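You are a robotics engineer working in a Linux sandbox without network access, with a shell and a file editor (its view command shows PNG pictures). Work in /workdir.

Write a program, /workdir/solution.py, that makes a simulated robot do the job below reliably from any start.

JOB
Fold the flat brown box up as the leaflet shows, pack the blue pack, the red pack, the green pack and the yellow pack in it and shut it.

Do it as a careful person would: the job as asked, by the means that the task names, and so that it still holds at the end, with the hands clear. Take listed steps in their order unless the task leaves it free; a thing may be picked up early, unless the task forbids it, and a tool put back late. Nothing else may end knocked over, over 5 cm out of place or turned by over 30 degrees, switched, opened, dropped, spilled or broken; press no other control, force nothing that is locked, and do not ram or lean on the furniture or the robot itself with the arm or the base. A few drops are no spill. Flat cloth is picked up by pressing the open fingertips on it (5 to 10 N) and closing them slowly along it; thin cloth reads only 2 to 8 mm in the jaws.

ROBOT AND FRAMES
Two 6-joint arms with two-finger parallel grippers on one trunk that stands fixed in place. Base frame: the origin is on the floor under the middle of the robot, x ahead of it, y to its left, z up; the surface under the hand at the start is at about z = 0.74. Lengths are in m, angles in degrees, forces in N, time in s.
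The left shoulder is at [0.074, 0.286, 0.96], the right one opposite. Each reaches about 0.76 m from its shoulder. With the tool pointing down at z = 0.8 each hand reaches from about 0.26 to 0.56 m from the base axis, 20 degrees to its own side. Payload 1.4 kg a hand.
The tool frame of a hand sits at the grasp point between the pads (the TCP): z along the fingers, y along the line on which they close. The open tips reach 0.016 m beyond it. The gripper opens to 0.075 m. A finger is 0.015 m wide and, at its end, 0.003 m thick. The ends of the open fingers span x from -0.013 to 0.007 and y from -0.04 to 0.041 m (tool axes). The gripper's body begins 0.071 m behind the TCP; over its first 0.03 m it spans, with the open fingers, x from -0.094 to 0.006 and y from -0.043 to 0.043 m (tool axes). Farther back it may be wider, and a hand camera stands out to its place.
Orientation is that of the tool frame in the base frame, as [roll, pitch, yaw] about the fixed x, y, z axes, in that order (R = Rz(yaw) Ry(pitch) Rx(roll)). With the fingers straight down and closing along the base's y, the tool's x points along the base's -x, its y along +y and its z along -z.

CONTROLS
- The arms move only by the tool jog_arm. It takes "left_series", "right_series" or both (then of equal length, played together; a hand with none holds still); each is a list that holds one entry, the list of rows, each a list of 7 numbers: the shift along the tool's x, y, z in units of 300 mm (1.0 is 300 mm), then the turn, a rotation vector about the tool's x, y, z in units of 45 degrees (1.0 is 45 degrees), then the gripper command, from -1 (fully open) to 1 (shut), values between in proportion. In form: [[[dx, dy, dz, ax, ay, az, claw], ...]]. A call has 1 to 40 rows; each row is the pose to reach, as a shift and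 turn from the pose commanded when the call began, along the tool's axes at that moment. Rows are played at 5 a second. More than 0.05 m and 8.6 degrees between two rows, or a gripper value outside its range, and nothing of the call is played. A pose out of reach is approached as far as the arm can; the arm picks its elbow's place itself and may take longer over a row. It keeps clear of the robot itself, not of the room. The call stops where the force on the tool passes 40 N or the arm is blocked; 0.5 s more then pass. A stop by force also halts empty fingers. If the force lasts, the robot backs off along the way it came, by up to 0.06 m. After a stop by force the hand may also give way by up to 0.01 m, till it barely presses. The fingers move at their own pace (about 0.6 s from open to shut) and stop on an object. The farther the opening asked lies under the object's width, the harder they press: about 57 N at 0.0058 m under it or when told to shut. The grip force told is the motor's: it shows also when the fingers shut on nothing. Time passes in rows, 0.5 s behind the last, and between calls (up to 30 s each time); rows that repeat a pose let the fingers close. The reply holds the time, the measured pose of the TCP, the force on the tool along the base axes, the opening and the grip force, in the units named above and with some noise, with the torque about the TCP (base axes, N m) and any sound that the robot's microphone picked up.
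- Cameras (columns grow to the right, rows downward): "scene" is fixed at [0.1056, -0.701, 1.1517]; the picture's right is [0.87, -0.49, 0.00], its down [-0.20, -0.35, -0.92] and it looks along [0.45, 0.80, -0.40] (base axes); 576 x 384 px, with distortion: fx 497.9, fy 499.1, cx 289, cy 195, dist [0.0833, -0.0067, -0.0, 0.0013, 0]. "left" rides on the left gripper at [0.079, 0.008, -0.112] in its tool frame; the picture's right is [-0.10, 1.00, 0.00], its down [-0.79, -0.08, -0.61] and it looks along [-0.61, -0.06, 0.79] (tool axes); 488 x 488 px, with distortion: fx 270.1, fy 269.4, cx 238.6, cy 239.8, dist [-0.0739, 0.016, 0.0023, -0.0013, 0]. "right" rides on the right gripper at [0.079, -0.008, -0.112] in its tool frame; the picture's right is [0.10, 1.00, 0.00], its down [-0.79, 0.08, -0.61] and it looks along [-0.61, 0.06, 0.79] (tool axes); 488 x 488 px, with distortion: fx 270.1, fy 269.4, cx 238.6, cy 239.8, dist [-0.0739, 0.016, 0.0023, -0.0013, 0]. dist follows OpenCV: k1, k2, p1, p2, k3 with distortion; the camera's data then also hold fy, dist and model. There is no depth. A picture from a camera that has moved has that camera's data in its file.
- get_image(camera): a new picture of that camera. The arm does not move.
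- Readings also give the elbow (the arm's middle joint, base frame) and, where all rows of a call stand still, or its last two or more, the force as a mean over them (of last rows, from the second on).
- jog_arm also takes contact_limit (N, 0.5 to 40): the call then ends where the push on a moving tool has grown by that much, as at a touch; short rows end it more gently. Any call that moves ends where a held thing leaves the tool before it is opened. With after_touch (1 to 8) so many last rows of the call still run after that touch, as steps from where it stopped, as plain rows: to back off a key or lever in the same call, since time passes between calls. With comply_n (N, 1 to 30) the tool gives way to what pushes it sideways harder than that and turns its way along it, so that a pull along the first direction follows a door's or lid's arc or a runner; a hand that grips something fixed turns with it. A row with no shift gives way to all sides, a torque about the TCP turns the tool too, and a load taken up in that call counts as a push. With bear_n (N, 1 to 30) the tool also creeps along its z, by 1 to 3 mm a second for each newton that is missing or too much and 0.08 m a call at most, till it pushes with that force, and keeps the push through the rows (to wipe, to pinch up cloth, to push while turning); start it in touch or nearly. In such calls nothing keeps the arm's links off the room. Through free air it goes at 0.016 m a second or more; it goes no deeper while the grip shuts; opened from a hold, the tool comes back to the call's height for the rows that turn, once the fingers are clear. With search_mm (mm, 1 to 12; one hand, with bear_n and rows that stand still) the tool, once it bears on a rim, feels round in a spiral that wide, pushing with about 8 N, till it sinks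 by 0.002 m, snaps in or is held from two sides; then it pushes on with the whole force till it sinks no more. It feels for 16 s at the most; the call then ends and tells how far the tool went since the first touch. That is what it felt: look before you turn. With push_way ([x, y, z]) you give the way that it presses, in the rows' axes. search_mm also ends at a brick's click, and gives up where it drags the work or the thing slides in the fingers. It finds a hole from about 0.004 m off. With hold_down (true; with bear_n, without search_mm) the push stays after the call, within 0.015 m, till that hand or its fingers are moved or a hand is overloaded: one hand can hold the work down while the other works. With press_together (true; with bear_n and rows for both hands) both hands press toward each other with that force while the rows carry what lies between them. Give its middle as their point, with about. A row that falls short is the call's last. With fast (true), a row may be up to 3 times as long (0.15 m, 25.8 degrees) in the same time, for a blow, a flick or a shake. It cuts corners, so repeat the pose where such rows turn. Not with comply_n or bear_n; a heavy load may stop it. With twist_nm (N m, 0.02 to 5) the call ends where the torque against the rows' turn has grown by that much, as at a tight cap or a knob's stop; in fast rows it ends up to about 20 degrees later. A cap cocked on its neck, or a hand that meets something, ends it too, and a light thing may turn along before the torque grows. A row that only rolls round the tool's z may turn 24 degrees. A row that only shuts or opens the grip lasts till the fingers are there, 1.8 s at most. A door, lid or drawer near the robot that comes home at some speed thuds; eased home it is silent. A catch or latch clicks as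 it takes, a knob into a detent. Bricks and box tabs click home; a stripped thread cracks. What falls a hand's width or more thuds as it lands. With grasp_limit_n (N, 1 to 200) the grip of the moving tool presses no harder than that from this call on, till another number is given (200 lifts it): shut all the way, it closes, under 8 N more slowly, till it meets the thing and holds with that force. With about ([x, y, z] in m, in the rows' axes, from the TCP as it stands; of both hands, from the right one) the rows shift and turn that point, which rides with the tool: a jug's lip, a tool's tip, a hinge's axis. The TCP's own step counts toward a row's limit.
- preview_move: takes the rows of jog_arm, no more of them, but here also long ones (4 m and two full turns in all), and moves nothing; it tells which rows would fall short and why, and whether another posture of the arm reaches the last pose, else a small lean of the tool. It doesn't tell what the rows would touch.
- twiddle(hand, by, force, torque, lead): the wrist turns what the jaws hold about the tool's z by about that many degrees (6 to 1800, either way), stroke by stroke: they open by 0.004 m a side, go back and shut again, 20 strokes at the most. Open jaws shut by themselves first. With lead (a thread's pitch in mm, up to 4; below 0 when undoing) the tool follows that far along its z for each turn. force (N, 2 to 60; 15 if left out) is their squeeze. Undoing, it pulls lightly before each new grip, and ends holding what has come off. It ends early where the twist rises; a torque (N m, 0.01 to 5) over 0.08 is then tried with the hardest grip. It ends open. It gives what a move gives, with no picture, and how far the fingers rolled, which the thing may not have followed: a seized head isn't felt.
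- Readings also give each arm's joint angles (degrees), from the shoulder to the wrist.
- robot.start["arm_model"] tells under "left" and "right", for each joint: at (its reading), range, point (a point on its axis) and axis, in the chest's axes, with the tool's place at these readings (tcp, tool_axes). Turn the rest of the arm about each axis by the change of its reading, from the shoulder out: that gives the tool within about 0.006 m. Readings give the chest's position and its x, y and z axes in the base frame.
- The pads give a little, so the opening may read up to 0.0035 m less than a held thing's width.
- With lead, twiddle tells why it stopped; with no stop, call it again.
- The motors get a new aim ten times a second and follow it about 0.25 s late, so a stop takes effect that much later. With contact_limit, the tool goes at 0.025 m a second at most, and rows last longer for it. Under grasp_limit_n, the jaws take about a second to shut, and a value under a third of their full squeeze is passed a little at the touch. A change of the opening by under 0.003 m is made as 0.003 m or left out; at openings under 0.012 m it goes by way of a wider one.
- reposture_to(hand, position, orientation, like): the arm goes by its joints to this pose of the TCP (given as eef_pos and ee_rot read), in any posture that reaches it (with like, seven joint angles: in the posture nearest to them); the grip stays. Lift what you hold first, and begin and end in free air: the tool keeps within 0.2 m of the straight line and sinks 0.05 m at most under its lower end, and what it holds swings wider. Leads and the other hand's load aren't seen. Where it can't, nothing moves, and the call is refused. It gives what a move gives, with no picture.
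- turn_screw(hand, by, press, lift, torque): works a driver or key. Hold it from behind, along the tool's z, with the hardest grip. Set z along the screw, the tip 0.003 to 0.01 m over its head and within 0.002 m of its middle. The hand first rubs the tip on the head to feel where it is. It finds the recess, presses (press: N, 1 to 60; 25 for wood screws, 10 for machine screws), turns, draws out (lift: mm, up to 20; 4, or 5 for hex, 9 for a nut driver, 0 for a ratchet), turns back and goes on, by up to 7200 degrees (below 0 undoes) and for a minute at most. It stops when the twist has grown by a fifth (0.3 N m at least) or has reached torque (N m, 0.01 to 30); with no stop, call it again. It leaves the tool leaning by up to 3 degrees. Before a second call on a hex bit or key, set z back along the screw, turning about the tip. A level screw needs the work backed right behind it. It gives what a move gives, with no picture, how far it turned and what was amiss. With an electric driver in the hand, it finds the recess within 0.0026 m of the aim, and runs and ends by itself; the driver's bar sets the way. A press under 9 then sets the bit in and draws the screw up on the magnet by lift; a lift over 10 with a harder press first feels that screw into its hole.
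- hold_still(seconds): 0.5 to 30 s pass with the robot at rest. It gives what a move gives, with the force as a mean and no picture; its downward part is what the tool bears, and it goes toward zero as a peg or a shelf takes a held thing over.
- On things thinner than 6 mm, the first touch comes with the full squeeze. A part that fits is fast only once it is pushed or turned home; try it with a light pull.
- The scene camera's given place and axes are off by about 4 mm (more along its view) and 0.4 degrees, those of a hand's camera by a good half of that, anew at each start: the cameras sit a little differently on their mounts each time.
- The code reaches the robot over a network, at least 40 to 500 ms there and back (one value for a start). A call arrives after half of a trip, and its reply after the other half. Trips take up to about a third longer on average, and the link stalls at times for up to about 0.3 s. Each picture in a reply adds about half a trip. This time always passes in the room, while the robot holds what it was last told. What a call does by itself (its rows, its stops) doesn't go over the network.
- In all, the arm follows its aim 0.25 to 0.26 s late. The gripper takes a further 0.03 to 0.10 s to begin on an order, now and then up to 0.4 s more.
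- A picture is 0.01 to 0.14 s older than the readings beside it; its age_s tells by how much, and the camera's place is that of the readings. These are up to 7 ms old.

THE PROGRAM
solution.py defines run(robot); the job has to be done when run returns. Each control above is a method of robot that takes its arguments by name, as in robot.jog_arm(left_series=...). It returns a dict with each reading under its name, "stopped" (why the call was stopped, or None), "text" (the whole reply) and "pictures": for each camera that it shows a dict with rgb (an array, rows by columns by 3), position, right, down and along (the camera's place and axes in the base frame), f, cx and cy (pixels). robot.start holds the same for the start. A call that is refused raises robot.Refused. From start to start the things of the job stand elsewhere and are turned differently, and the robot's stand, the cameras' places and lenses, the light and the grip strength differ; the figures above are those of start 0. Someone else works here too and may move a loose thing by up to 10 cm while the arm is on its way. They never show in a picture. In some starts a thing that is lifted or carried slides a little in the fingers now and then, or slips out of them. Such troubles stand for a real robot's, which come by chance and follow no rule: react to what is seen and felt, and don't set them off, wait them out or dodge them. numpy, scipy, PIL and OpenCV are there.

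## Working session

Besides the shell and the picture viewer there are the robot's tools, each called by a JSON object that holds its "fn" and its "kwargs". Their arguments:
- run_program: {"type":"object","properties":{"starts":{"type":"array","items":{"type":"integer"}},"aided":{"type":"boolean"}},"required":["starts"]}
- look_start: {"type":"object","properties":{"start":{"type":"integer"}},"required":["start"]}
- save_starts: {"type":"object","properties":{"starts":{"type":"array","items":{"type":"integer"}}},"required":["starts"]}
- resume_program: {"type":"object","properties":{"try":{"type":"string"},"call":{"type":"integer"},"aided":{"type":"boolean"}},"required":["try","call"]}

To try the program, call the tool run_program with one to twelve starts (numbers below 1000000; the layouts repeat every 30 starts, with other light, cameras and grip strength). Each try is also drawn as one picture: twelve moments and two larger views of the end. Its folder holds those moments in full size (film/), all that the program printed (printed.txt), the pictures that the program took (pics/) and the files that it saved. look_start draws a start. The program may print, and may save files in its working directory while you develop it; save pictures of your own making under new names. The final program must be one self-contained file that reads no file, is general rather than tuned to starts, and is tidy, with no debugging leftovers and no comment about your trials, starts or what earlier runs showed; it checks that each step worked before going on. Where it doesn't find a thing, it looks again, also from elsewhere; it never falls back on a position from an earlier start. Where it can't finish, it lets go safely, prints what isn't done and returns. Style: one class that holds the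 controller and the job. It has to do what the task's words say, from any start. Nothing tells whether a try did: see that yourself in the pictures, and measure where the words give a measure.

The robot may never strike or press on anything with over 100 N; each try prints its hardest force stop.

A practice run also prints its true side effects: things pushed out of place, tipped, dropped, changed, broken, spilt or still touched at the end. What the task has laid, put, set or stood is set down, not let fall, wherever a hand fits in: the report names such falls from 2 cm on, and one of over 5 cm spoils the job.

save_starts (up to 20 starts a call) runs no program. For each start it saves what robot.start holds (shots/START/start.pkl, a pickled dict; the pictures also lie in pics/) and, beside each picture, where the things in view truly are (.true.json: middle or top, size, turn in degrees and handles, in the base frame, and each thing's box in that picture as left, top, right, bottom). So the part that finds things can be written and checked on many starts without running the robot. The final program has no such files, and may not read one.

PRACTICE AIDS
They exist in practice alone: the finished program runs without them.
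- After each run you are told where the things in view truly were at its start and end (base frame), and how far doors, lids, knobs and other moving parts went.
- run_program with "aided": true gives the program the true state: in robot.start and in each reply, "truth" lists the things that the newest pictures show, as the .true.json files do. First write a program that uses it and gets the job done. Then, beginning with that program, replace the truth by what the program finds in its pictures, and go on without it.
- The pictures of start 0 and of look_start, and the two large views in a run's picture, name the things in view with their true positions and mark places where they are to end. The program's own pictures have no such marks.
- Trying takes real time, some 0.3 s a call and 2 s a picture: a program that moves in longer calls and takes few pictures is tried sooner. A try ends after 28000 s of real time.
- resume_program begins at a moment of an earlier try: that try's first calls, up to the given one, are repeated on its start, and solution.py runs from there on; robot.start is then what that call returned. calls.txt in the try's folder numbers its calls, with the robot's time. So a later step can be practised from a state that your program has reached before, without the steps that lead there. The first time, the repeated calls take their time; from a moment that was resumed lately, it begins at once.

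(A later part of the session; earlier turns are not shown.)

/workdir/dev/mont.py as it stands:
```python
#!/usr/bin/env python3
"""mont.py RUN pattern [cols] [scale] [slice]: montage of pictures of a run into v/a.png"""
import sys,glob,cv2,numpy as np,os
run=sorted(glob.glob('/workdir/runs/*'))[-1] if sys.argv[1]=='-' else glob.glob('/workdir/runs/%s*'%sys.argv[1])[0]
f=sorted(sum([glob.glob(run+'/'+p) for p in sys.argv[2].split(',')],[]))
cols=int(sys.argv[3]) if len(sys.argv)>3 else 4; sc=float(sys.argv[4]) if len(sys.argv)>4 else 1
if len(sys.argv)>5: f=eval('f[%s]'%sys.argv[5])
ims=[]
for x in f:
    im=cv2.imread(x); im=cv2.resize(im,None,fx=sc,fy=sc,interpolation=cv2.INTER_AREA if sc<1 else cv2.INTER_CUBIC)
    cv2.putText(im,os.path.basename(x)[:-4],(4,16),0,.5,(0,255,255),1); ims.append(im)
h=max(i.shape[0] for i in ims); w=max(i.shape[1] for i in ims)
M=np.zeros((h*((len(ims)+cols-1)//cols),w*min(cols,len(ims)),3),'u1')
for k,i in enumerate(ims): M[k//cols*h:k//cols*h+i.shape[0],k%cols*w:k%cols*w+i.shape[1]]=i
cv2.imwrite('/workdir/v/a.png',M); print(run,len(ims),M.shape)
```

```bash
cd /workdir; ./o
```

```text
#### /workdir/runs/041_start14
pin 245 l tip [-0.5 40.5  1.6] err [-0.5  0.5 -1.4] rot [-0.1 -0.1  0.3] F [-3.  2. 15.] w 3.4 N 0.1
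lean 20 -1
    247 true ([0.407, 0.194, 0.741], -1.0, 0) LBE 81 IW 82 WT 10 LFE 82 FW 45 LS 84 RFE 77 RS 80 RBE 78
    est [0.99] [0.4043 0.1924] -0.6 FW 48 WT 8 IW 91 LS 84 LFE 82 LBE 80 RS 80 RFE 78 RBE 78
down 248 r tip [  0.3 -89.1  44.4] err [0. 0. 0.] rot [0. 0. 0.] F [0. 1. 1.] w 75.0 N 0.0
    249 true ([0.407, 0.194, 0.741], -1.0, 0) LBE 81 IW 82 WT 10 LFE 82 FW 45 LS 84 RS 80 RBE 78
upright 250 r tip [  1.4 -39.3  63.9] err [1.4 3.8 5.1] rot [ 1.1 -0.7  0.2] F [-2. -5.  0.] w 75.0 N 0.1
    251 true ([0.407, 0.194, 0.741], -1.0, 0) LBE 81 IW 82 WT 10 LFE 92 FW 91 LS 82 RS 80 RBE 78
roll 252 r tip [  0.5 -56.6  50.4] err [ 0.5  1.6 -0.6] rot [0.1 0.1 0.4] F [ 1. -1.  1.] w 40.1 N 1.1
    253 true ([0.407, 0.194, 0.741], -1.0, 0) LBE 81 IW 82 WT 10 LFE 89 FW 86 LS 81 RS 80 RBE 78
roll 254 r tip [  0.9 -59.3  33.3] err [ 0.9 -0.2 -8. ] rot [-0.4 -0.  -0. ] F [-1. -2.  4.] w 36.3 N 0.6
    255 true ([0.407, 0.194, 0.741], -1.0, 0) LBE 81 IW 105 WT 11 LFE 89 FW 87 LS 82 RS 82 RBE 78
roll 256 r tip [  0.3 -60.   23.4] err [ 0.3  0.1 -5. ] rot [0.7 0.3 0.3] F [-1. -3.  9.] w 31.2 N 2.5
    257 true ([0.407, 0.194, 0.741], -1.0, 0) LBE 81 IW 117 WT 18 LFE 90 FW 90 LS 84 RS 84 RBE 78
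  call 258 stopped in row 4 (right hand): the held thing left the tool; the commanded pose is now the measured one ['stopped in row 4 (right hand): the held thing left the tool; the commanded pose is now the measured one']
roll 259 r tip [ -2.7 -61.    2.8] err [ -2.7   1.2 -14.6] rot [-0.   0.7  0.3] F [3. 2. 9.] w 27.4 N 1.8
    260 true ([0.407, 0.194, 0.741], -1.0, 0) LBE 81 IW 125 WT 27 LFE 90 FW 90 LS 86 RS 86 RBE 78
  call 261 stopped in row 4 (right hand): the held thing left the tool; the commanded pose is now the measured one ['stopped in row 4 (right hand): the held thing left the tool; the commanded pose is now the measured one']
roll 262 r tip [ -2.5 -64.8   0.7] err [-2.5  0.7 -9.2] rot [0.7 0.7 0.4] F [-0. -5. 13.] w 18.2 N 40.9
    263 true ([0.407, 0.194, 0.742], 0.0, 0) LBE 81 IW 124 WT 42 LFE 90 FW 90 LS 87 RS 87 RBE 78
roll 264 r tip [ -2.6 -64.9   1.6] err [-2.6  3.6 -5.4] rot [2.1 2.  0.2] F [-2. -6. 15.] w 18.4 N 32.0
    265 true ([0.407, 0.194, 0.741], 0.0, 0) LBE 81 IW 123 WT 42 LFE 90 FW 90 LS 87 RS 87 RBE 78
squeezed 266 r tip [ -3.1 -69.    2.7] err [-3.1  1.5 -4.3] rot [1.1 1.3 0.6] F [1. 3. 7.] w 8.7 N 45.9
    267 true ([0.407, 0.194, 0.742], -1.0, 0) LBE 81 IW 122 WT 57 LFE 90 FW 91 LS 88 RS 88 RBE 78
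    269 true ([0.398, 0.167, 0.753], 0.0, 8) LID 2 LBE 81 BW 5 IW 90 WT 23 LFE 84 FW 60 LS 84 RS 84 RBE 78
    271 true ([0.398, 0.171, 0.742], 0.0, 0) LBE 81 IW 89 WT 23 LFE 82 FW 52 LS 84 RFE 82 RS 83 RBE 78
MARK 271 rolled t 490.9
```

```bash
cd /workdir; grep -n "def roll" -A36 dev/core.py | head -60; python3 dev/mont.py 041 'pics/*right.png' 4 0.9 '-8:'
```

```text
864:    def roll(self, hand):
865-        """Push the front wall upright, the inner wall down behind it, and squeeze the two together."""
866-        def waypoint(out, up, tilt, width, opening=None, push=0., press=0.):
867-            outward = self.way(-Y)
868-            across = cos(tilt) * outward - sin(tilt) * Z
869-            axes = turn(across, lean) @ tool_axes(-sin(tilt) * outward - cos(tilt) * Z, flip * across)
870-            return (self.at(0, -74 - out, up) - across * width / 2, axes,
871-                    width if opening is None else opening, -push * outward - press * Z)
872-
873-        for lean, flip in [(lean * sign, flip) for lean in (0, 10, 20, 30, 38) for sign in (1, -1) for flip in (1, -1)]:
874-            if all(self.posture(hand, *waypoint(*way)[:2], margin=.1) is not None
875-                   for way in ((40, 75, 30, WIDE), (0, 41, 30, WIDE), (0, 12, 0, .01))):
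876-                break
877-        print('lean', lean, flip)
878-        self.swing(hand, *waypoint(40, 75, 30, WIDE)[:3], hold=2)
879-        self.measure([self.view(hand)], ['front wall'])
880-        self.note(hand, 'measured')
881-        out = 51 * cos(self.fold('front wall')) + 8
882-        self.move(**{hand: [waypoint(out, 70, 30, WIDE), waypoint(out, 38 * sin(self.fold('front wall')), 30, WIDE)]},
883-                  step=.012)
884-        self.note(hand, 'down')
885-        self.move(**{hand: [waypoint(40 * cos(angle) + 1.5, 40 * sin(angle), 30, WIDE, push=push)
886-                            for angle, push in ((60, 1), (75, 2.5), (90, 4.5))]}, step=.006, hold=2)
887-        self.note(hand, 'upright')
888-        for *way, press in ((41, 30, .04, 0), (34, 24, .036, 7), (24, 16, .032, 11), (15, 10, .027, 14), (9, 5, .02, 16), (7, 0, .014, 16)):
889-            self.move(**{hand: waypoint(1.5, *way, push=2, press=press)}, step=.005, degrees=3, hold=2, grasp_limit_n=50)
890-            self.note(hand, 'roll')
891-        self.move(**{hand: waypoint(1.5, 7, 0, .01, 0, press=8)}, hold=7)
892-        self.note(hand, 'squeezed')
893-        self.move(**{hand: [waypoint(1.5, 12, 0, .01, .04)] * 3 + [waypoint(1.5, 75, 10, .01, .04), (None, None, WIDE)]})
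894-
895-    def find_box(self):
896-        views = [self.view(camera, picture) for camera, picture in self.robot.start['pictures'].items()]
897-        self.state[BOX] = .47, .12, 0
898-        self.search(views, .25, range(0, 360, 4))
899-        self.park('left')
900-        self.calibrate('right')
/workdir/runs/041_start14 8 (878, 1756, 3)
```

View /workdir/v/a.png

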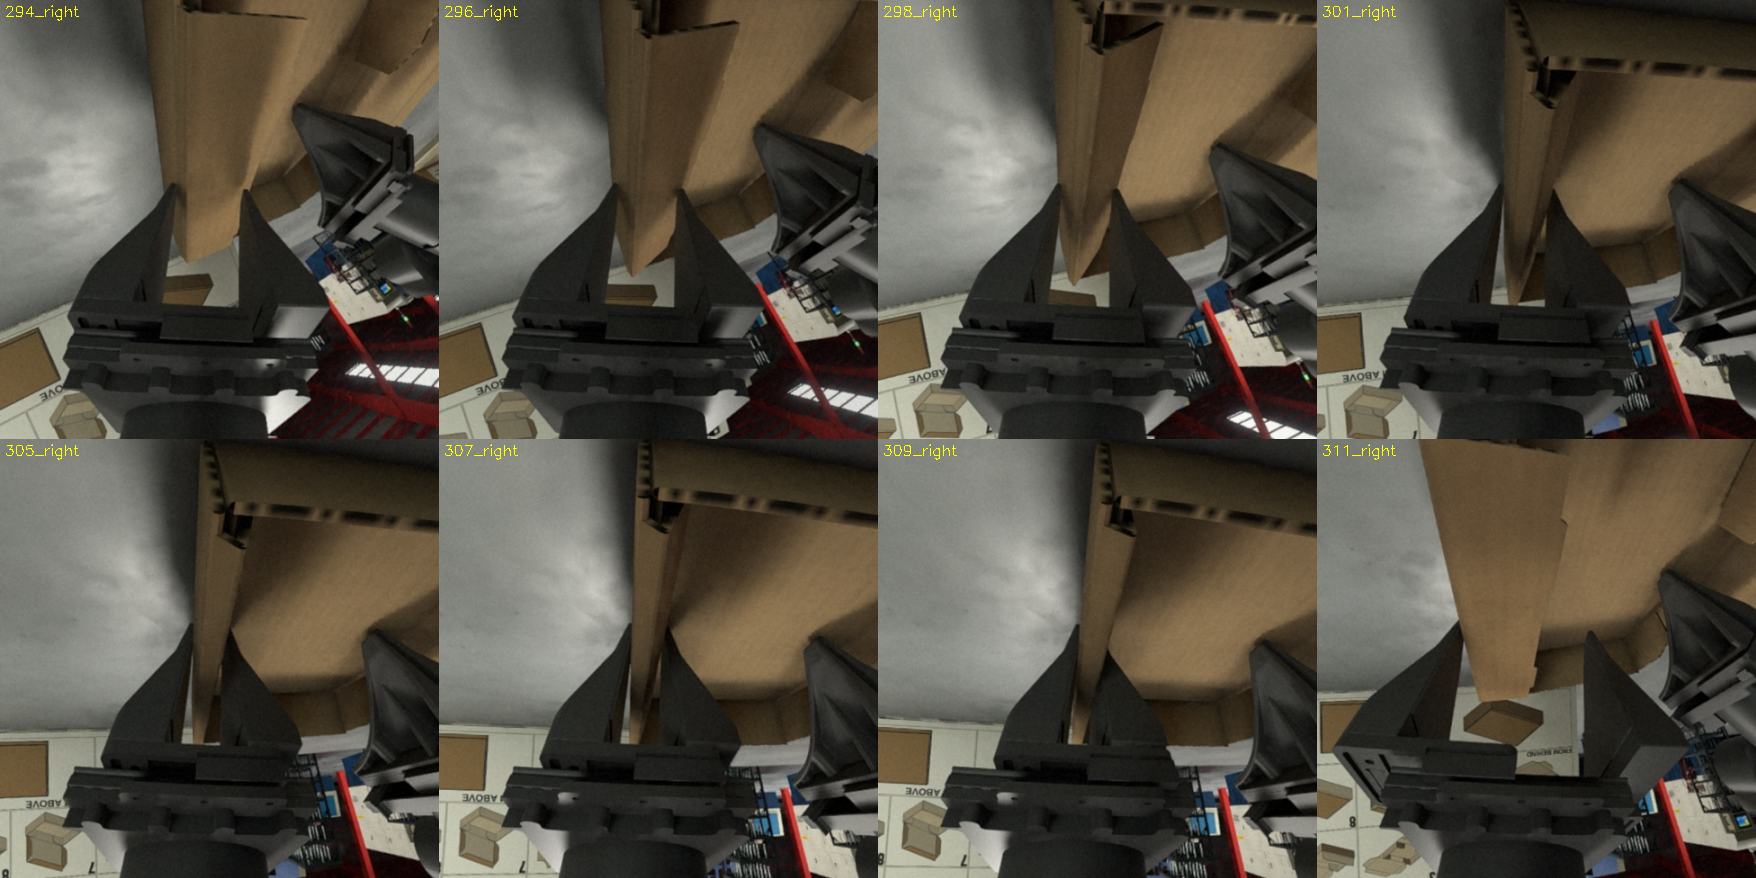

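```bash
cd /workdir; cat dev/core.py
```

```text
"""Fold a flat mailer box, put four packs in it and shut its lid."""
import re

import cv2
import numpy as np
from scipy.ndimage import map_coordinates
from scipy.spatial.transform import Rotation

HANDS = ('left', 'right')
TABLE = 0.74
CARD = 0.003
X, Y, Z = np.eye(3)

# The arm: its six moving joints, their stiffness (N m / rad), friction lag and play.
JOINTS = [0, 1, 3, 4, 5, 6]
STIFFNESS = np.array([80, 80, 80, 10, 10, 10.])
LAG = np.radians([.3, 1.1, .95, .7, .72, .65])
PLAY = np.radians([.17, .07, .07, .06, .07, .09])
TIP = 0.016
WIDE = 0.075


def mirrored(half):
    return half + [(-x, y) for x, y in reversed(half)]


# The blank, in mm: x across it, y towards the lid, the origin under the floor's middle.
# name: (panel it hangs on, way it points from its crease, the crease's distance, outline)
PANELS = {
    'floor': (None, None, None, mirrored([(96.5, -74), (96.5, 74)])),
    'front wall': ('floor', -Y, 74, mirrored([(96.5, -119), (96.5, -74)])),
    'wall top': ('front wall', -Y, 119, mirrored([(96, -126), (96, -119)])),
    'inner wall': ('wall top', -Y, 126, mirrored([(90.6, -167.3), (93.5, -126)])),
    'back wall': ('floor', Y, 74, mirrored([(96.5, 74), (96.5, 119)])),
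    'lid': ('back wall', Y, 119, mirrored([(92, 119), (92, 257)])),
    'lid flap': ('lid', Y, 257, mirrored([(87, 257), (75.7, 293.6)])),
}
for _side, _sign in (('left', -1), ('right', 1)):
    for _name, _parent, _way, _crease, _outline in (
            ('side', 'floor', _sign * X, 96.5,
             [(96.5, -70.7), (141.3, -70.7), (141.3, 70.7), (96.5, 70.7)]),
            ('front ear', _side + ' side', -Y, 70.7,
             [(99.5, -70.7), (99.5, -128), (129.5, -128), (139.3, -108.3), (139.3, -70.7)]),
            ('back ear', _side + ' side', Y, 70.7,
             [(99.5, 70.7), (139.3, 70.7), (139.3, 103.4), (129.5, 123.3), (99.5, 123.3)]),
            ('lid wing', 'lid', _sign * X, 92,
             [(92, 125), (102, 129), (111, 137), (120, 149), (128.8, 166), (128.8, 236), (92, 250.5)])):
        PANELS[_side + ' ' + _name] = (
            _parent, _way, _crease, [(_sign * x, y) for x, y in _outline][::_sign])
TABS = [[(a, -170.3), (b, -170.3), (b, -167), (a, -167)] for a, b in ((37, 70), (-70, -37))]
FLAPS = list(PANELS)[1:]

# For flaps that are creased on the table: the crease's distance (mm), the flap's length (m), and
# places along the crease (mm).
CREASES = {'lid flap': (257, .0366, (0, -30, 30)), 'inner wall': (122.5, .045, (-22,)),
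           'front wall': (74, .051, (-15,))}
for _side in HANDS:
    CREASES[_side + ' side'] = 96.5, .0448, (0, -25, 25, -50, 50)
    CREASES[_side + ' lid wing'] = 92, .0368, (200, 185, 215)

# An ear's two sweeps: where one fingertip stands and the path of the other (mm outwards and
# endwards on the floor, and the degrees by which the hand leans back so that its tip leads).
SWEEPS = (((41, 108), ((115, 115, 2), (97, 116, 8), (82, 114, 14), (69, 105, 14), (60, 90, 14))),
          ((29, 62), ((84, 112, 8), (66, 99, 12), (58, 82, 14), (59, 66, 14), (65, 53, 14), (73, 45, 14))))

# What is estimated from the pictures, as places in one vector.
MOUNT = {'scene': slice(0, 6), 'left': slice(6, 12), 'right': slice(12, 18)}
OFFSET = {'left': slice(18, 24), 'right': slice(24, 30)}
SHIFT = {'left': slice(30, 33), 'right': slice(33, 36)}
BOX = slice(36, 39)
FOLD = {name: 39 + i for i, name in enumerate(FLAPS)}
SIZE = 39 + len(FLAPS)


class Trouble(Exception):
    """A step can't be done as planned."""


def sin(degrees):
    return np.sin(np.radians(degrees))


def cos(degrees):
    return np.cos(np.radians(degrees))


def unit(v):
    return v / np.linalg.norm(v, axis=-1, keepdims=True)


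def rotation(vector):
    return cv2.Rodrigues(np.asarray(vector, float))[0]


def turn(axis, degrees):
    return rotation(axis * np.radians(degrees))


def rotation_vector(matrix):
    return Rotation.from_matrix(matrix).as_rotvec()


def tool_axes(along, across):
    """The tool's axes for fingers that point along one way and close along another."""
    z = unit(along)
    y = unit(across - z * (across @ z))
    return np.c_[np.cross(y, z), y, z]


def project(picture, eye, points):
    """Pixels at which a camera with the pose eye sees points."""
    seen = (points - eye[0]) @ eye[1]
    flat = np.clip(seen[..., :2] / np.maximum(seen[..., 2:], .005), -2, 2)
    x, y = flat[..., 0], flat[..., 1]
    k1, k2, p1, p2, _ = picture['dist']
    r2 = np.minimum(x * x + y * y, 3)
    gain = 1 + k1 * r2 + k2 * r2 * r2
    return np.stack([picture['f'] * (x * gain + 2 * p1 * x * y + p2 * (r2 + 2 * x * x)) + picture['cx'],
                     picture['fy'] * (y * gain + p1 * (r2 + 2 * y * y) + 2 * p2 * x * y) + picture['cy']], -1)


def sample(image, pixels, outside=0.):
    return map_coordinates(image, [pixels[..., 1], pixels[..., 0]], order=1, cval=outside)


def rim_points(outline, spacing=.005):
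    """Points along an outline given in mm, with the outward normal at each."""
    corners = np.c_[np.array(outline) / 1000, np.full(len(outline), CARD / 2)]
    points, normals = [], []
    for a, b in zip(corners, np.roll(corners, -1, 0)):
        count = max(1, round(np.linalg.norm(b - a) / spacing))
        points += [a + (b - a) * (i + .5) / count for i in range(count)]
        normals += [np.cross(unit(b - a), Z)] * count
    return np.array(points), np.array(normals)


RIMS = [(name, *rim_points(panel[3])) for name, panel in PANELS.items()]
RIMS += [('inner wall', *rim_points(tab)) for tab in TABS]


class BoxPacker:
    def __init__(self, robot):
        self.robot = robot
        self.reading = robot.start
        chest = np.array(robot.start['chest position'])
        self.arm, self.sent, self.aim, self.joints, self.lag = {}, {}, {}, {}, {}
        for hand in HANDS:
            model = robot.start['arm_model'][hand]
            axes = Rotation.from_matrix(np.array(model['tool_axes']).T).as_matrix()
            self.arm[hand] = dict(
                zero=np.radians(model['at'])[JOINTS], range=np.radians(model['range'])[JOINTS],
                points=np.array(model['point'])[JOINTS] + chest, axes=unit(np.array(model['axis'])[JOINTS]),
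                tip=np.array(model['tcp']) + chest + TIP * axes[:, 2], tool=axes)
        self.state = np.zeros(SIZE)
        spread = np.zeros(BOX.start)
        spread[MOUNT['scene']] = [.004, .004, .007, .008, .008, .008]
        for hand in HANDS:
            spread[MOUNT[hand]] = [.0025] * 3 + [.005] * 3
            spread[OFFSET[hand]] = [.015, .02, .02, .045, .03, .03]
            spread[SHIFT[hand]] = [.012, .006, .006]
            self.joints[hand] = self.read_joints(hand)
            self.lag[hand] = np.zeros(6)
            self.sent[hand] = self.joints[hand]
            self.aim[hand] = (WIDE, np.zeros(6))
        self.doubt = np.diag(spread ** 2)
        self.bent = set()

    def call(self, control, **arguments):
        reply = getattr(self.robot, control)(**arguments)
        if 'left_eef_pos' in reply:
            self.reading = reply
        return reply

    # ---------------------------------------------------------------- kinematics

    def chain(self, hand, joints):
        """Fingertip place, tool axes, Jacobian and joint places of the ideal arm."""
        arm = self.arm[hand]
        spin, move, points, axes = np.eye(3), np.zeros(3), [], []
        for point, axis, angle in zip(arm['points'], arm['axes'], joints - arm['zero']):
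            points.append(spin @ point + move)
            axes.append(spin @ axis)
            spin = spin @ rotation(axis * angle)
            move = points[-1] - spin @ point
        tip, points, axes = spin @ arm['tip'] + move, np.array(points), np.array(axes)
        return tip, spin @ arm['tool'], np.r_[np.cross(axes, tip - points).T, axes.T], points

    def solve(self, hand, tip, axes, joints):
        """Joint angles of the ideal arm for a pose, or None where it is out of reach."""
        weight = np.array([1, 1, 1, .2, .2, .2])
        for _ in range(25):
            place, tool, jacobian, _ = self.chain(hand, joints)
            error = np.r_[tip - place, rotation_vector(axes @ tool.T)] * weight
            if np.abs(error).max() < 2e-5:
                return joints
            jacobian = jacobian * weight[:, None]
            step = np.linalg.solve(jacobian.T @ jacobian + 1e-5 * np.eye(6), jacobian.T @ error)
            joints = joints + step * min(1, .5 / np.abs(step).max())
        return None

    def read_joints(self, hand):
        axes = Rotation.from_euler('xyz', self.reading[hand + '_ee_rot'], degrees=True).as_matrix()
        rough = np.radians(self.reading[hand + '_joint angles'])[JOINTS]
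        fine = self.solve(hand, np.array(self.reading[hand + '_eef_pos']) + TIP * axes[:, 2], axes, rough)
        return rough if fine is None else fine

    def pose(self, hand, joints=None):
        """Where the fingertips truly are at these joint readings (the present ones if left out)."""
        if joints is None:
            joints = self.read_joints(hand) - PLAY * self.lag[hand] / LAG
        tip, axes, _, _ = self.chain(hand, joints + self.state[OFFSET[hand]])
        return tip + self.state[SHIFT[hand]], axes

    def posture(self, hand, tip, axes, near=None, margin=0.):
        """Joint readings at which the fingertips truly take a pose, or None."""
        offset, limits = self.state[OFFSET[hand]], self.arm[hand]['range']
        if near is None:
            away = tip - .18 * axes[:, 2] - self.arm[hand]['points'][0]
            near = np.r_[-np.arctan2(away[1], away[0]), np.radians([40, 90, 45, 90, 0])]
            tool = self.chain(hand, near + offset)[1]
            left_over = rotation_vector(tool.T @ axes)
            near[5] = -2 * np.arctan2(*Rotation.from_rotvec(left_over).as_quat()[2:]) * (
                self.arm[hand]['axes'][5] @ -self.arm[hand]['tool'][:, 2])
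        joints = self.solve(hand, tip - self.state[SHIFT[hand]], axes, near + offset)
        if joints is None:
            return None
        joints = (joints - offset + np.pi) % (2 * np.pi) - np.pi
        return joints if min(np.minimum(joints - limits[:, 0], limits[:, 1] - joints)) > margin else None

    def reach(self, hand, tip, axes, near=None):
        """Joint readings for a pose; at the end of its reach the hand leans out a little."""
        away = unit((tip - self.arm[hand]['points'][0]) * [1, 1, 0])
        for lean in range(13):
            joints = self.posture(hand, tip, turn(np.cross(away, Z), lean) @ axes, near, .03 if lean < 12 else -.1)
            if joints is not None:
                return joints
        raise Trouble('the %s hand does not reach %s' % (hand, tip.round(3)))

    def opening(self, hand):
        return self.reading[hand + '_opening']

    def force(self, hand):
        return np.array(self.reading.get(hand + '_mean force', self.reading[hand + '_contact_force']))

    # ---------------------------------------------------------------- motion

    def plan(self, hand, ways, counts):
        """Joint readings, openings and loads along straight lines through waypoints.

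        A waypoint is (tip, axes, opening, load); None keeps a part as it is. The load is the
        force that the hand is to exert, or that force with its torque about the fingertips.
        """
        joints, steps = self.joints[hand], []
        for (a, b), count in zip(zip(ways, ways[1:]), counts):
            swing = rotation_vector(a[1].T @ b[1])
            for part in np.arange(1, count + 1) / count:
                joints = self.reach(hand, a[0] + (b[0] - a[0]) * part, a[1] @ rotation(swing * part), joints)
                steps.append((joints, b[2], a[3] + (b[3] - a[3]) * part))
        return steps

    def move(self, left=None, right=None, step=.02, degrees=5, hold=0, **options):
        ways = {}
        for hand, given in zip(HANDS, (left, right)):
            if given is not None:
                ways[hand] = [(*self.pose(hand, self.joints[hand]), *self.aim[hand])]
                for way in given if isinstance(given, list) else [given]:
                    way = [old if new is None else new for old, new in zip(ways[hand][-1], (*way, None, None, None))]
                    ways[hand].append((*way[:3], np.r_[way[3], 0, 0, 0][:6]))
        counts = np.ceil(np.max([[max(np.linalg.norm(b[0] - a[0]) / step, np.linalg.norm(b[3] - a[3]) / 4, .1,
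                                      np.degrees(np.linalg.norm(rotation_vector(a[1].T @ b[1]))) / degrees)
                                  for a, b in zip(way, way[1:])] for way in ways.values()], 0)).astype(int)
        return self.play({hand: self.plan(hand, way, counts) for hand, way in ways.items()}, hold, **options)

    def play(self, steps, hold=0, carrying=False, **options):
        """Command the steps, each led by what friction and the load take away from it."""
        orders = [{} for _ in range(len(next(iter(steps.values()))) + hold)]
        for hand, path in steps.items():
            limits = self.arm[hand]['range']
            for order, (joints, opening, load) in zip(orders, path + path[-1:] * hold):
                self.lag[hand] = np.clip(self.lag[hand] + 6 * (joints - self.joints[hand]), -LAG, LAG)
                self.joints[hand], self.aim[hand] = joints, (opening, load)
                lead = self.lag[hand] * (1 + PLAY / LAG) + self.chain(hand, joints)[2].T @ load / STIFFNESS
                order[hand] = np.clip(joints + lead, limits[:, 0] + .01, limits[:, 1] - .01), opening
        while orders:
            done, reply = self.send(orders, options)
            orders = orders[done:]
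            if reply['stopped'] or 'out of reach' in reply['text']:
                for hand in steps:
                    self.sent[hand] = self.read_joints(hand)
                if carrying or 'left the tool' not in (reply['stopped'] or ''):
                    for hand in steps:
                        self.joints[hand], self.lag[hand] = self.sent[hand], np.zeros(6)
                        self.aim[hand] = self.aim[hand][0], np.zeros(6)
                    raise Trouble('a move was cut short: %s' % (reply['stopped'] or 'out of reach'))
        for hand in steps:
            if not self.aim[hand][1].any():
                read = self.read_joints(hand)
                self.lag[hand] = np.clip(self.sent[hand] - read, -LAG, LAG)
                self.joints[hand] = read - PLAY * self.lag[hand] / LAG

    def send(self, orders, options):
        """Send as many of the orders as one call takes. Tells how many were played, with the reply."""
        origin = {hand: self.grasp_point(hand, self.sent[hand]) for hand in orders[0]}
        rows, ends = {hand: [] for hand in origin}, [0]
        for order in orders:
            size = 1e-6
            for hand, (joints, _) in order.items():
                a, b = self.grasp_point(hand, self.sent[hand]), self.grasp_point(hand, joints)
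                size = max(size, np.linalg.norm(b[0] - a[0]) / .045,
                           np.linalg.norm(rotation_vector(a[1].T @ b[1])) / .138)
< truncated lines 312-644 >
...s, WIDE, hold=2)
                    return self.view(hand)
        raise Trouble('the %s hand cannot look at %s' % (hand, target.round(3)))

    def park(self, hand):
        side = 1 if hand == 'left' else -1
        self.swing(hand, np.array([.33, .4 * side, .94]), tool_axes(-Z + .2 * X, Y), WIDE)

    def survey(self, hand, names=(), here=True):
        """Measure the box from where the hand stands; failing that, from above and further off."""
        if here and self.measure([self.view(hand), self.view('scene')], names):
            return
        views = []
        for spot, radius, angle in (((0, 30), .03, 12), ((0, -40), .12, 30), ((0, 100), .15, 60)):
            views.append(self.look(hand, self.at(*spot), .3))
            both = views + [self.view('scene')]
            self.search(both, radius, range(-angle, angle + 1, 3))
            if self.measure(both, names):
                return
        raise Trouble('the box is not to be seen')

    def calibrate(self, hand):
        """Learn how far an arm's readings and its camera are off, by the box seen from several sides."""
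        views = [self.look(hand, self.at(*spot), distance, (roll, roll * .6, 0)) for spot, distance, roll in (
            ((0, -40), .3, 0), ((50, -70), .21, -70), ((-50, 50), .21, 70), ((0, 90), .26, 0))]
        self.sight_fingertips(hand, views)
        views.append(self.view('scene'))
        for radius, angle in ((.02, 6), (.15, 45), (.25, 180)):
            self.search(views, radius, range(-angle, angle + 1, 3))
            if self.measure(views, learn=True):
                return
        raise Trouble('the box is not to be seen')

    # ---------------------------------------------------------------- creasing a flap that lies flat

    def straddle(self, site, inside, tilt, width=WIDE, lift=0., opening=None, press=0., share=1., pull=0.):
        """A waypoint for a hand that stands across a crease.

        Its inner fingertip is on the panel, inside from the crease, and bears the press (with
        share 1; both tips alike with 0). The outer tip is width away, raised by the tilt.
        """
        crease, outward, flip, lean = site
        across = cos(tilt) * outward + sin(tilt) * Z
        axes = turn(across, lean) @ tool_axes(sin(tilt) * outward - cos(tilt) * Z, flip * across)
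        inner = crease - inside * outward + Z * (CARD + lift + .005 * abs(sin(lean)))
        force = press * (.06 * X - Z) - pull * outward
        return (inner + across * width / 2, axes, width if opening is None else opening,
                np.r_[force, np.cross(-across * width / 2 * share, force)])

    def site(self, hand, name):
        """Where and how a hand can stand across a flap's crease, and how far it can tilt there."""
        way, (crease, _, places) = PANELS[name][1], CREASES[name]
        along = Y if way[0] else PANELS[self.far + ' side'][1]
        for tilt in (36, 30, 24):
            for lean in (0, 10, -10, 20, -20):
                for place in places:
                    for flip in (1, -1):
                        spot = way * crease + along * place
                        site = self.at(*spot), self.way(way), flip, lean
                        ways = [self.straddle(site, .02, -3, lift=.06), self.straddle(site, .02, tilt)]
                        if all(self.posture(hand, *way[:2], margin=.12) is not None for way in ways):
                            return site, tilt
        raise Trouble('the %s hand does not reach the %s' % (hand, name))

    def land(self, hand, site, inside, height, press):
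        """Set the open hand down across a crease; gives the waypoints that end the way."""
        first = min(inside, .03)
        self.move(**{hand: [self.straddle(site, first, -3, lift=lift) for lift in (height, height - .005, .022)] + [
            self.straddle(site, inside, -3, lift=lift) for lift in (.014, .01)]}, step=.012)
        return [self.straddle(site, inside, -3, lift=lift) for lift in (.006, .004, .002, 0)] + [
            self.straddle(site, inside, -3, press=press, share=0)]

    def pinch(self, hand, name, squeeze=16, press=29, pull=3):
        """Press the fingers on a flap's edge and on the panel inside it, and tilt the edge up."""
        site, most = self.site(hand, name)
        inside = .068 - CREASES[name][1] * cos(self.fold(name))
        least = .043 if name == 'front wall' else 0
        ways = self.land(hand, site, inside, .065, press)
        ways += [self.straddle(site, inside, -3, .066, 0, .043, press, .5)] * 4
        ways += [self.straddle(site, inside, tilt, .066 - tilt * .0003, 0, least, press, 1, min(pull, tilt / 2))
                 for tilt in np.linspace(3, most, 7)]
        self.move(**{hand: ways}, hold=5, degrees=7, grasp_limit_n=squeeze)
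        self.note(hand, 'top')
        ways = [self.straddle(site, inside, most, width, press=18)
                for width in np.linspace(self.opening(hand), WIDE, 5)[1:]]
        self.move(**{hand: ways + [self.straddle(site, inside, most / 2, press=10), self.straddle(site, inside, 5),
                                   self.straddle(site, inside, 0, lift=.06)]}, hold=1)

    def flatten(self, hand, name, press=27):
        """Fold a raised flap right over, so that it stays upright when let go."""
        site, _ = self.site(hand, name)
        length = CREASES[name][1]
        inside = min(.069 - length * cos(self.fold(name)), length + .008)
        last = inside - .026
        ways = self.land(hand, site, inside, .06, press)
        ways += [self.straddle(site, inside, 24, width, press=press, pull=3) for width in np.linspace(WIDE, last, 11)]
        self.move(**{hand: ways}, hold=2, grasp_limit_n=25)
        self.note(hand, 'closed')
        for tilt in (16,) if 'side' in name else (16, 8, 2):
            self.move(**{hand: self.straddle(site, inside, tilt, last, press=press, share=.3, pull=4)},
                      hold=12 if 'side' in name else 3)
            self.note(hand, 'flat')
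        ways = [self.straddle(site, inside, 24, width, press=20) for width in (last, .035, .05, .065, WIDE)]
        self.move(**{hand: ways + [self.straddle(site, inside, 10, press=10), self.straddle(site, inside, 0),
                                   self.straddle(site, inside, 0, lift=.06)]}, hold=1)

    def crease(self, hand, name, goal):
        self.swing(hand, *self.straddle(self.site(hand, name)[0], .024, 0, lift=.07)[:3])
        flattened = 0
        self.bent |= {name} | {flap for flap in FLAPS if PANELS[flap][0] == name}
        if name == 'inner wall':
            self.state[FOLD['wall top']] = np.radians(7)
        for _ in range(9):
            if self.fold(name) < 48:
                self.attempt(self.pinch, hand, name)
            else:
                flattened += self.attempt(self.flatten, hand, name)
            self.survey(hand, [name])
            self.note(hand, 'measured')
            if self.fold(name) > goal or flattened > 1:
                return
        raise Trouble('the %s does not stay up' % name)

    # ---------------------------------------------------------------- ears

    def sweep(self, hand, name, anchor, path, press=22):
        """Stand on the card with one fingertip and swing an ear round with the other."""
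        end, outward = PANELS[name][1], PANELS[PANELS[name][0]][1]
        sense = -np.cross(outward, end)[2]
        stand = self.at(*(outward * anchor[0] + end * anchor[1] + Z * 4.2))

        def waypoint(point, lift=0., load=0.):
            span = self.at(*(outward * point[0] + end * point[1] + Z * 4.2)) - stand
            width, across = min(np.linalg.norm(span), WIDE), unit(unit(span) + Z * .055)
            axes = turn(across * sense, point[2]) @ tool_axes(np.cross(across, np.cross(across, Z)), across * sense)
            return (stand + across * width / 2 + Z * lift, axes, width,
                    np.r_[-load * Z, np.cross(-across * width / 2, -load * Z)])

        self.swing(hand, *waypoint(path[0], .065)[:3])
        self.move(**{hand: [waypoint(path[0], lift) for lift in (.06, .05, .04, .03, .02, .01)]})
        ways = [waypoint(path[0], lift) for lift in (.006, .003, 0)] + [waypoint(path[0], 0, press)]
        for a, b in zip(path, path[1:]):
            ways += [waypoint(point, 0, press) for point in np.linspace(a, b, 4)[1:]]
        self.move(**{hand: ways}, hold=10, grasp_limit_n=14)
        self.note(hand, 'swept')
        ways = [waypoint(point, 0, press) for point in path[:0:-1]]
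        self.move(**{hand: ways + [waypoint(path[1]), waypoint(path[1], .06), (None, None, WIDE)]}, hold=2)

    def fold_ear(self, hand, name, goal=72):
        for _ in range(5):
            if self.fold(name) < 32:
                self.square(hand, PANELS[name][0])
            self.attempt(self.sweep, hand, name, *SWEEPS[int(self.fold(name) > 32)])
            self.survey(hand, [name])
            self.note(hand, 'measured')
            if self.fold(name) > goal:
                return
        raise Trouble('the %s does not stay folded in' % name)

    def square(self, hand, side):
        """Set a side upright again that leans out."""
        if self.fold(side) < 78:
            self.attempt(self.slide, hand, side, np.zeros(3), 0)
            self.survey(hand, [side])
            self.note(hand, 'measured')

    # ---------------------------------------------------------------- moving the box on the table

    def stance(self, hand, places, along, across, leans=(0, 10, 20, 30)):
        """Tool axes near the wanted ones with which a hand reaches all the places."""
        away = unit((places[0] - self.arm[hand]['points'][0]) * [1, 1, 0])
        for lean in leans:
            for way in across:
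                axes = tool_axes(turn(np.cross(away, Z), lean) @ along, way)
                if all(self.posture(hand, place, axes, margin=.1) is not None for place in places):
                    return axes
        raise Trouble('the %s hand does not reach %s' % (hand, places[0].round(3)))

    def slide(self, hand, side, shift, angle):
        """Take the box by a side and slide it over the table, turning it about its middle."""
        centre, outward = self.at(0, 0), PANELS[side][1]
        spin = turn(Z, angle)
        for lean, flip in [(lean, flip) for lean in (0, 12, -12, 24, -24) for flip in (1, -1)]:
            grip = self.at(*(outward * 97.5 + Z * 20))
            axes = turn(self.way(X), lean) @ tool_axes(-Z, flip * self.way(X))
            end = centre + shift + spin @ (grip - centre)
            ways = [(grip + Z * .05, axes), (grip, axes), (end - Y * shift[1] / 2, spin @ axes), (end, spin @ axes)]
            if all(self.posture(hand, *way, margin=.15) is not None for way in ways):
                break
        self.swing(hand, *ways[0], .06)
        self.move(**{hand: ways[1]}, step=.012)
        self.move(**{hand: (None, None, 0)}, hold=7, grasp_limit_n=30)
        self.note(hand, 'gripped')
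        self.move(**{hand: ways[2:]}, step=.015, degrees=4, hold=1)
        self.note(hand, 'slid')
        self.move(**{hand: [(None, None, .06), (None,), (end + Z * .07, None, WIDE)]})
        self.state[BOX] += shift[0], shift[1], np.radians(angle)

    def bring(self, y, slack=.02):
        """Slide the box square to the robot, to its place for the work that comes next."""
        for _ in range(4):
            shift = np.array([self.station, y, TABLE]) - self.at(0, 0)
            angle = (90 - np.degrees(self.state[BOX][2])) % 180 - 90
            if abs(shift[0]) < .014 and abs(shift[1]) < slack and abs(angle) < 5:
                return
            self.attempt(self.slide, 'left', self.near + ' side', shift, angle)
            self.survey('left', [self.near + ' side'])
            self.note('left', 'measured')
        raise Trouble('the box does not slide into place')

    # ---------------------------------------------------------------- the front wall

    def pin(self, hand, y, way, press=14, lean=35):
        """Hold the floor down with the fingertips, the hand leaning one way."""
        spot = self.at(0, y, 3)
        along = -cos(lean) * Z - sin(lean) * way
        axes = self.stance(hand, [spot + Z * .07, spot], along, (way, -way))
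        self.swing(hand, spot + Z * .08, axes, .004)
        self.move(**{hand: [(spot + Z * lift,) for lift in (.07, .012, .006, .002)]
                     + [(spot, None, None, press * (.06 * X - Z))]}, step=.012, hold=1)

    def roll(self, hand):
        """Push the front wall upright, the inner wall down behind it, and squeeze the two together."""
        def waypoint(out, up, tilt, width, opening=None, push=0., press=0.):
            outward = self.way(-Y)
            across = cos(tilt) * outward - sin(tilt) * Z
            axes = turn(across, lean) @ tool_axes(-sin(tilt) * outward - cos(tilt) * Z, flip * across)
            return (self.at(0, -74 - out, up) - across * width / 2, axes,
                    width if opening is None else opening, -push * outward - press * Z)

        for lean, flip in [(lean * sign, flip) for lean in (0, 10, 20, 30, 38) for sign in (1, -1) for flip in (1, -1)]:
            if all(self.posture(hand, *waypoint(*way)[:2], margin=.1) is not None
                   for way in ((40, 75, 30, WIDE), (0, 41, 30, WIDE), (0, 12, 0, .01))):
                break
        print('lean', lean, flip)
        self.swing(hand, *waypoint(40, 75, 30, WIDE)[:3], hold=2)
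        self.measure([self.view(hand)], ['front wall'])
        self.note(hand, 'measured')
        out = 51 * cos(self.fold('front wall')) + 8
        self.move(**{hand: [waypoint(out, 70, 30, WIDE), waypoint(out, 38 * sin(self.fold('front wall')), 30, WIDE)]},
                  step=.012)
        self.note(hand, 'down')
        self.move(**{hand: [waypoint(40 * cos(angle) + 1.5, 40 * sin(angle), 30, WIDE, push=push)
                            for angle, push in ((60, 1), (75, 2.5), (90, 4.5))]}, step=.006, hold=2)
        self.note(hand, 'upright')
        for *way, press in ((41, 30, .04, 0), (34, 24, .036, 7), (24, 16, .032, 11), (15, 10, .027, 14), (9, 5, .02, 16), (7, 0, .014, 16)):
            self.move(**{hand: waypoint(1.5, *way, push=2, press=press)}, step=.005, degrees=3, hold=2, grasp_limit_n=50)
            self.note(hand, 'roll')
        self.move(**{hand: waypoint(1.5, 7, 0, .01, 0, press=8)}, hold=7)
        self.note(hand, 'squeezed')
        self.move(**{hand: [waypoint(1.5, 12, 0, .01, .04)] * 3 + [waypoint(1.5, 75, 10, .01, .04), (None, None, WIDE)]})

    def find_box(self):
        views = [self.view(camera, picture) for camera, picture in self.robot.start['pictures'].items()]
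        self.state[BOX] = .47, .12, 0
        self.search(views, .25, range(0, 360, 4))
        self.park('left')
        self.calibrate('right')
        self.park('right')
        self.calibrate('left')
        self.station = min(self.state[BOX][0], .43)
        self.near, self.far = HANDS if self.way(X)[0] > 0 else HANDS[::-1]
```

```bash
cd /workdir; cat dev/devkit.py; cat solution.py; cat o; ls dev; ls runs | tail -20
```

```text
import sys,pickle,os,time,glob,json,copy
from core import *
np.set_printoptions(precision=4,suppress=True,linewidth=200)
def deg(a): return np.degrees(a).round(1)
def mm(a): return (np.asarray(a)*1e3).round(1)
def short(k): return ''.join(w[0] for w in k.split()).upper() if k!='lid' else 'LID'
class Dev(BoxPacker):
    n=0; truth={}; keep=True; spy=True; shares=None
    def call(self,control,**a):
        r=super().call(control,**a)
        if control!='preview_move': self.n+=1
        if r.get('truth'): self.truth={**self.truth,**{t['name'].replace('flat brown box ',''):dict(t,n=self.n) for t in r['truth']}}
        if control not in('get_image','preview_move'):
            extra=[l for l in r['text'].split('\n') if not l.startswith(('t:','left_','right_','chest','left joints allow','right joints allow'))]
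            if extra or r['stopped']: print('  call',self.n,r['stopped'],extra)
        return r
    def view(self,camera,picture=None):
        v=super().view(camera,picture)
        if self.keep: pickle.dump(dict(view={k:x for k,x in v.items() if k not in('card','dark','greyness','colour','bright')},state=self.state,doubt=self.doubt,truth=self.truth,n=self.n),open('view_%03d_%s.pkl'%(self.n,camera),'wb'))
        return v
    def mark(self,tag='',quiet=False):
        d={k:v for k,v in self.__dict__.items() if k!='robot'}; d['reading']={k:v for k,v in self.reading.items() if k not in('pictures','truth')}
        pickle.dump(d,open('mark_%03d.pkl'%self.n,'wb'))
        if not quiet: print('MARK',self.n,tag,'t',self.reading['t'])
    @classmethod
    def resume(cls,robot,run,n):
        s=cls.__new__(cls); s.__dict__.update(pickle.load(open(glob.glob('/workdir/runs/%s*/mark_%03d.pkl'%(run,n))[0],'rb'))); s.robot=robot; s.__dict__.setdefault('bent',set()); return s
    def angles(self,*cams):
        n=self.n
        for c in cams: self.call('get_image',camera=c)
        T={k:t for k,t in self.truth.items() if t['n']>n or not cams}; b=T.get('flat brown box')
        print('   ',self.n,'true',b and (b['centre'],b['yaw'],b['tilt']),' '.join('%s %.0f'%(short(k),t['now']) for k,t in T.items() if 'now' in t and abs(t['now'])>.5))
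    def take_truth(self,pose=True):
        b=self.truth['flat brown box']
        if pose: self.state[BOX]=b['centre'][0],b['centre'][1],np.radians(b['yaw'])
        for k in FLAPS:
            if k in self.truth: self.state[FOLD[k]]=np.radians(self.truth[k]['now'])
    def est(self): print('    est',self.shares,self.state[BOX][:2],deg(self.state[BOX][2]),' '.join('%s %.0f'%(short(k),self.fold(k)) for k in FLAPS if abs(self.fold(k))>.5))
    def local(self,p): R,t=self.frames()['floor']; return mm((p-t)@R)
    def show(self,h,tag=''):
        p,R=self.pose(h); c,C=self.pose(h,self.joints[h])
        print(tag,self.n,h[0],'tip',self.local(p),'err',mm((p-c)@self.frames()['floor'][0]),'rot',deg(rotation_vector(R@C.T)),'F',self.force(h).round(),'w',mm(self.opening(h)),'N',self.reading[h+'_finger_force'])
    def note(self,h,tag):
        if tag=='shares': self.shares=np.round(h,2); return
        if tag=='trouble': print('  TROUBLE',self.n,h); return
        if tag=='measured': self.angles(); self.est(); self.mark(quiet=True); return
        self.show(h,tag)
        if self.spy: self.angles(h)
    def site(self,h,name):
        r=super().site(h,name); self.last_site=(self.local(r[0][0]),r[0][2:],r[1]); return r
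    def draw(self,v,name=None):
        im=cv2.resize(v['rgb'][...,::-1],None,fx=2,fy=2,interpolation=cv2.INTER_CUBIC)
        px=self.edges(v,self.eye(v),self.state)[0]
        for p in px: cv2.circle(im,tuple(np.round((p*2+.5)*4).astype(int).tolist()),4,(0,0,255),-1,cv2.LINE_AA,2)
        if name: cv2.imwrite(name,im)
        return im
def offline(s,cls=Dev):
    from tr import start
    class R: pass
    r=R(); r.start=start(s%30); b=cls(r); b.keep=False; return b
def out(): sys.stdout=open('out.txt','w',buffering=1)

def load_view(b,path):
    d=pickle.load(open(path,'rb')); v=d['view']; keep=b.keep; b.keep=False
    w=BoxPacker.view(b,'scene',v); w.update(v); b.keep=keep
    return w,d
def sheet(ims,cols=2,name='/workdir/v/a.png',scale=1):
    ims=[cv2.resize(i,None,fx=scale,fy=scale,interpolation=cv2.INTER_AREA) for i in ims]
    h=max(i.shape[0] for i in ims); w=max(i.shape[1] for i in ims)
    M=np.zeros((h*((len(ims)+cols-1)//cols),w*min(cols,len(ims)),3),'u1')
    for k,i in enumerate(ims): M[k//cols*h:k//cols*h+i.shape[0],k%cols*w:k%cols*w+i.shape[1]]=i
    cv2.imwrite(name,M)
import sys; sys.path.insert(0,'/workdir/dev')
from devkit import *
def run(robot):
    out(); b=Dev.resume(robot,'040_start14',243); b.state[FOLD['wall top']]=np.radians(8); b.state[FOLD['inner wall']]=np.radians(82); b.state[FOLD['left side']]=np.radians(84); b.bent.discard('wall top')
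    b.pin('left',40,b.way(Y)); b.show('left','pin')
    b.roll('right'); b.angles('right')
    b.withdraw('left'); b.angles('left'); b.mark('rolled')
#!/bin/bash
for d in /workdir/runs/${1:-$(ls /workdir/runs | tail -1 | cut -c1-3)}*; do echo "#### $d"; cat $d/out.txt; tail -8 $d/printed.txt; done
__pycache__
an1.py
an10.py
an2.py
an3.py
an4.py
an5.py
an6.py
an7.py
an8.py
an9.py
cal1.pkl
cal1.py
cal1b.pkl
cal2.py
cal3.py
core.py
core_037.py
devkit.py
flat.py
lib.py
mont.py
shape.py
t1.py
tr.py
026_start9
027_start2
027_start9
028_start14
029_start14
030_start14
031_start14
032_start14
033_start14
034_start14
035_start14
036_start14
037_start14
037_start16
038_start14
038_start25
039_start14
039_start25
040_start14
041_start14
```

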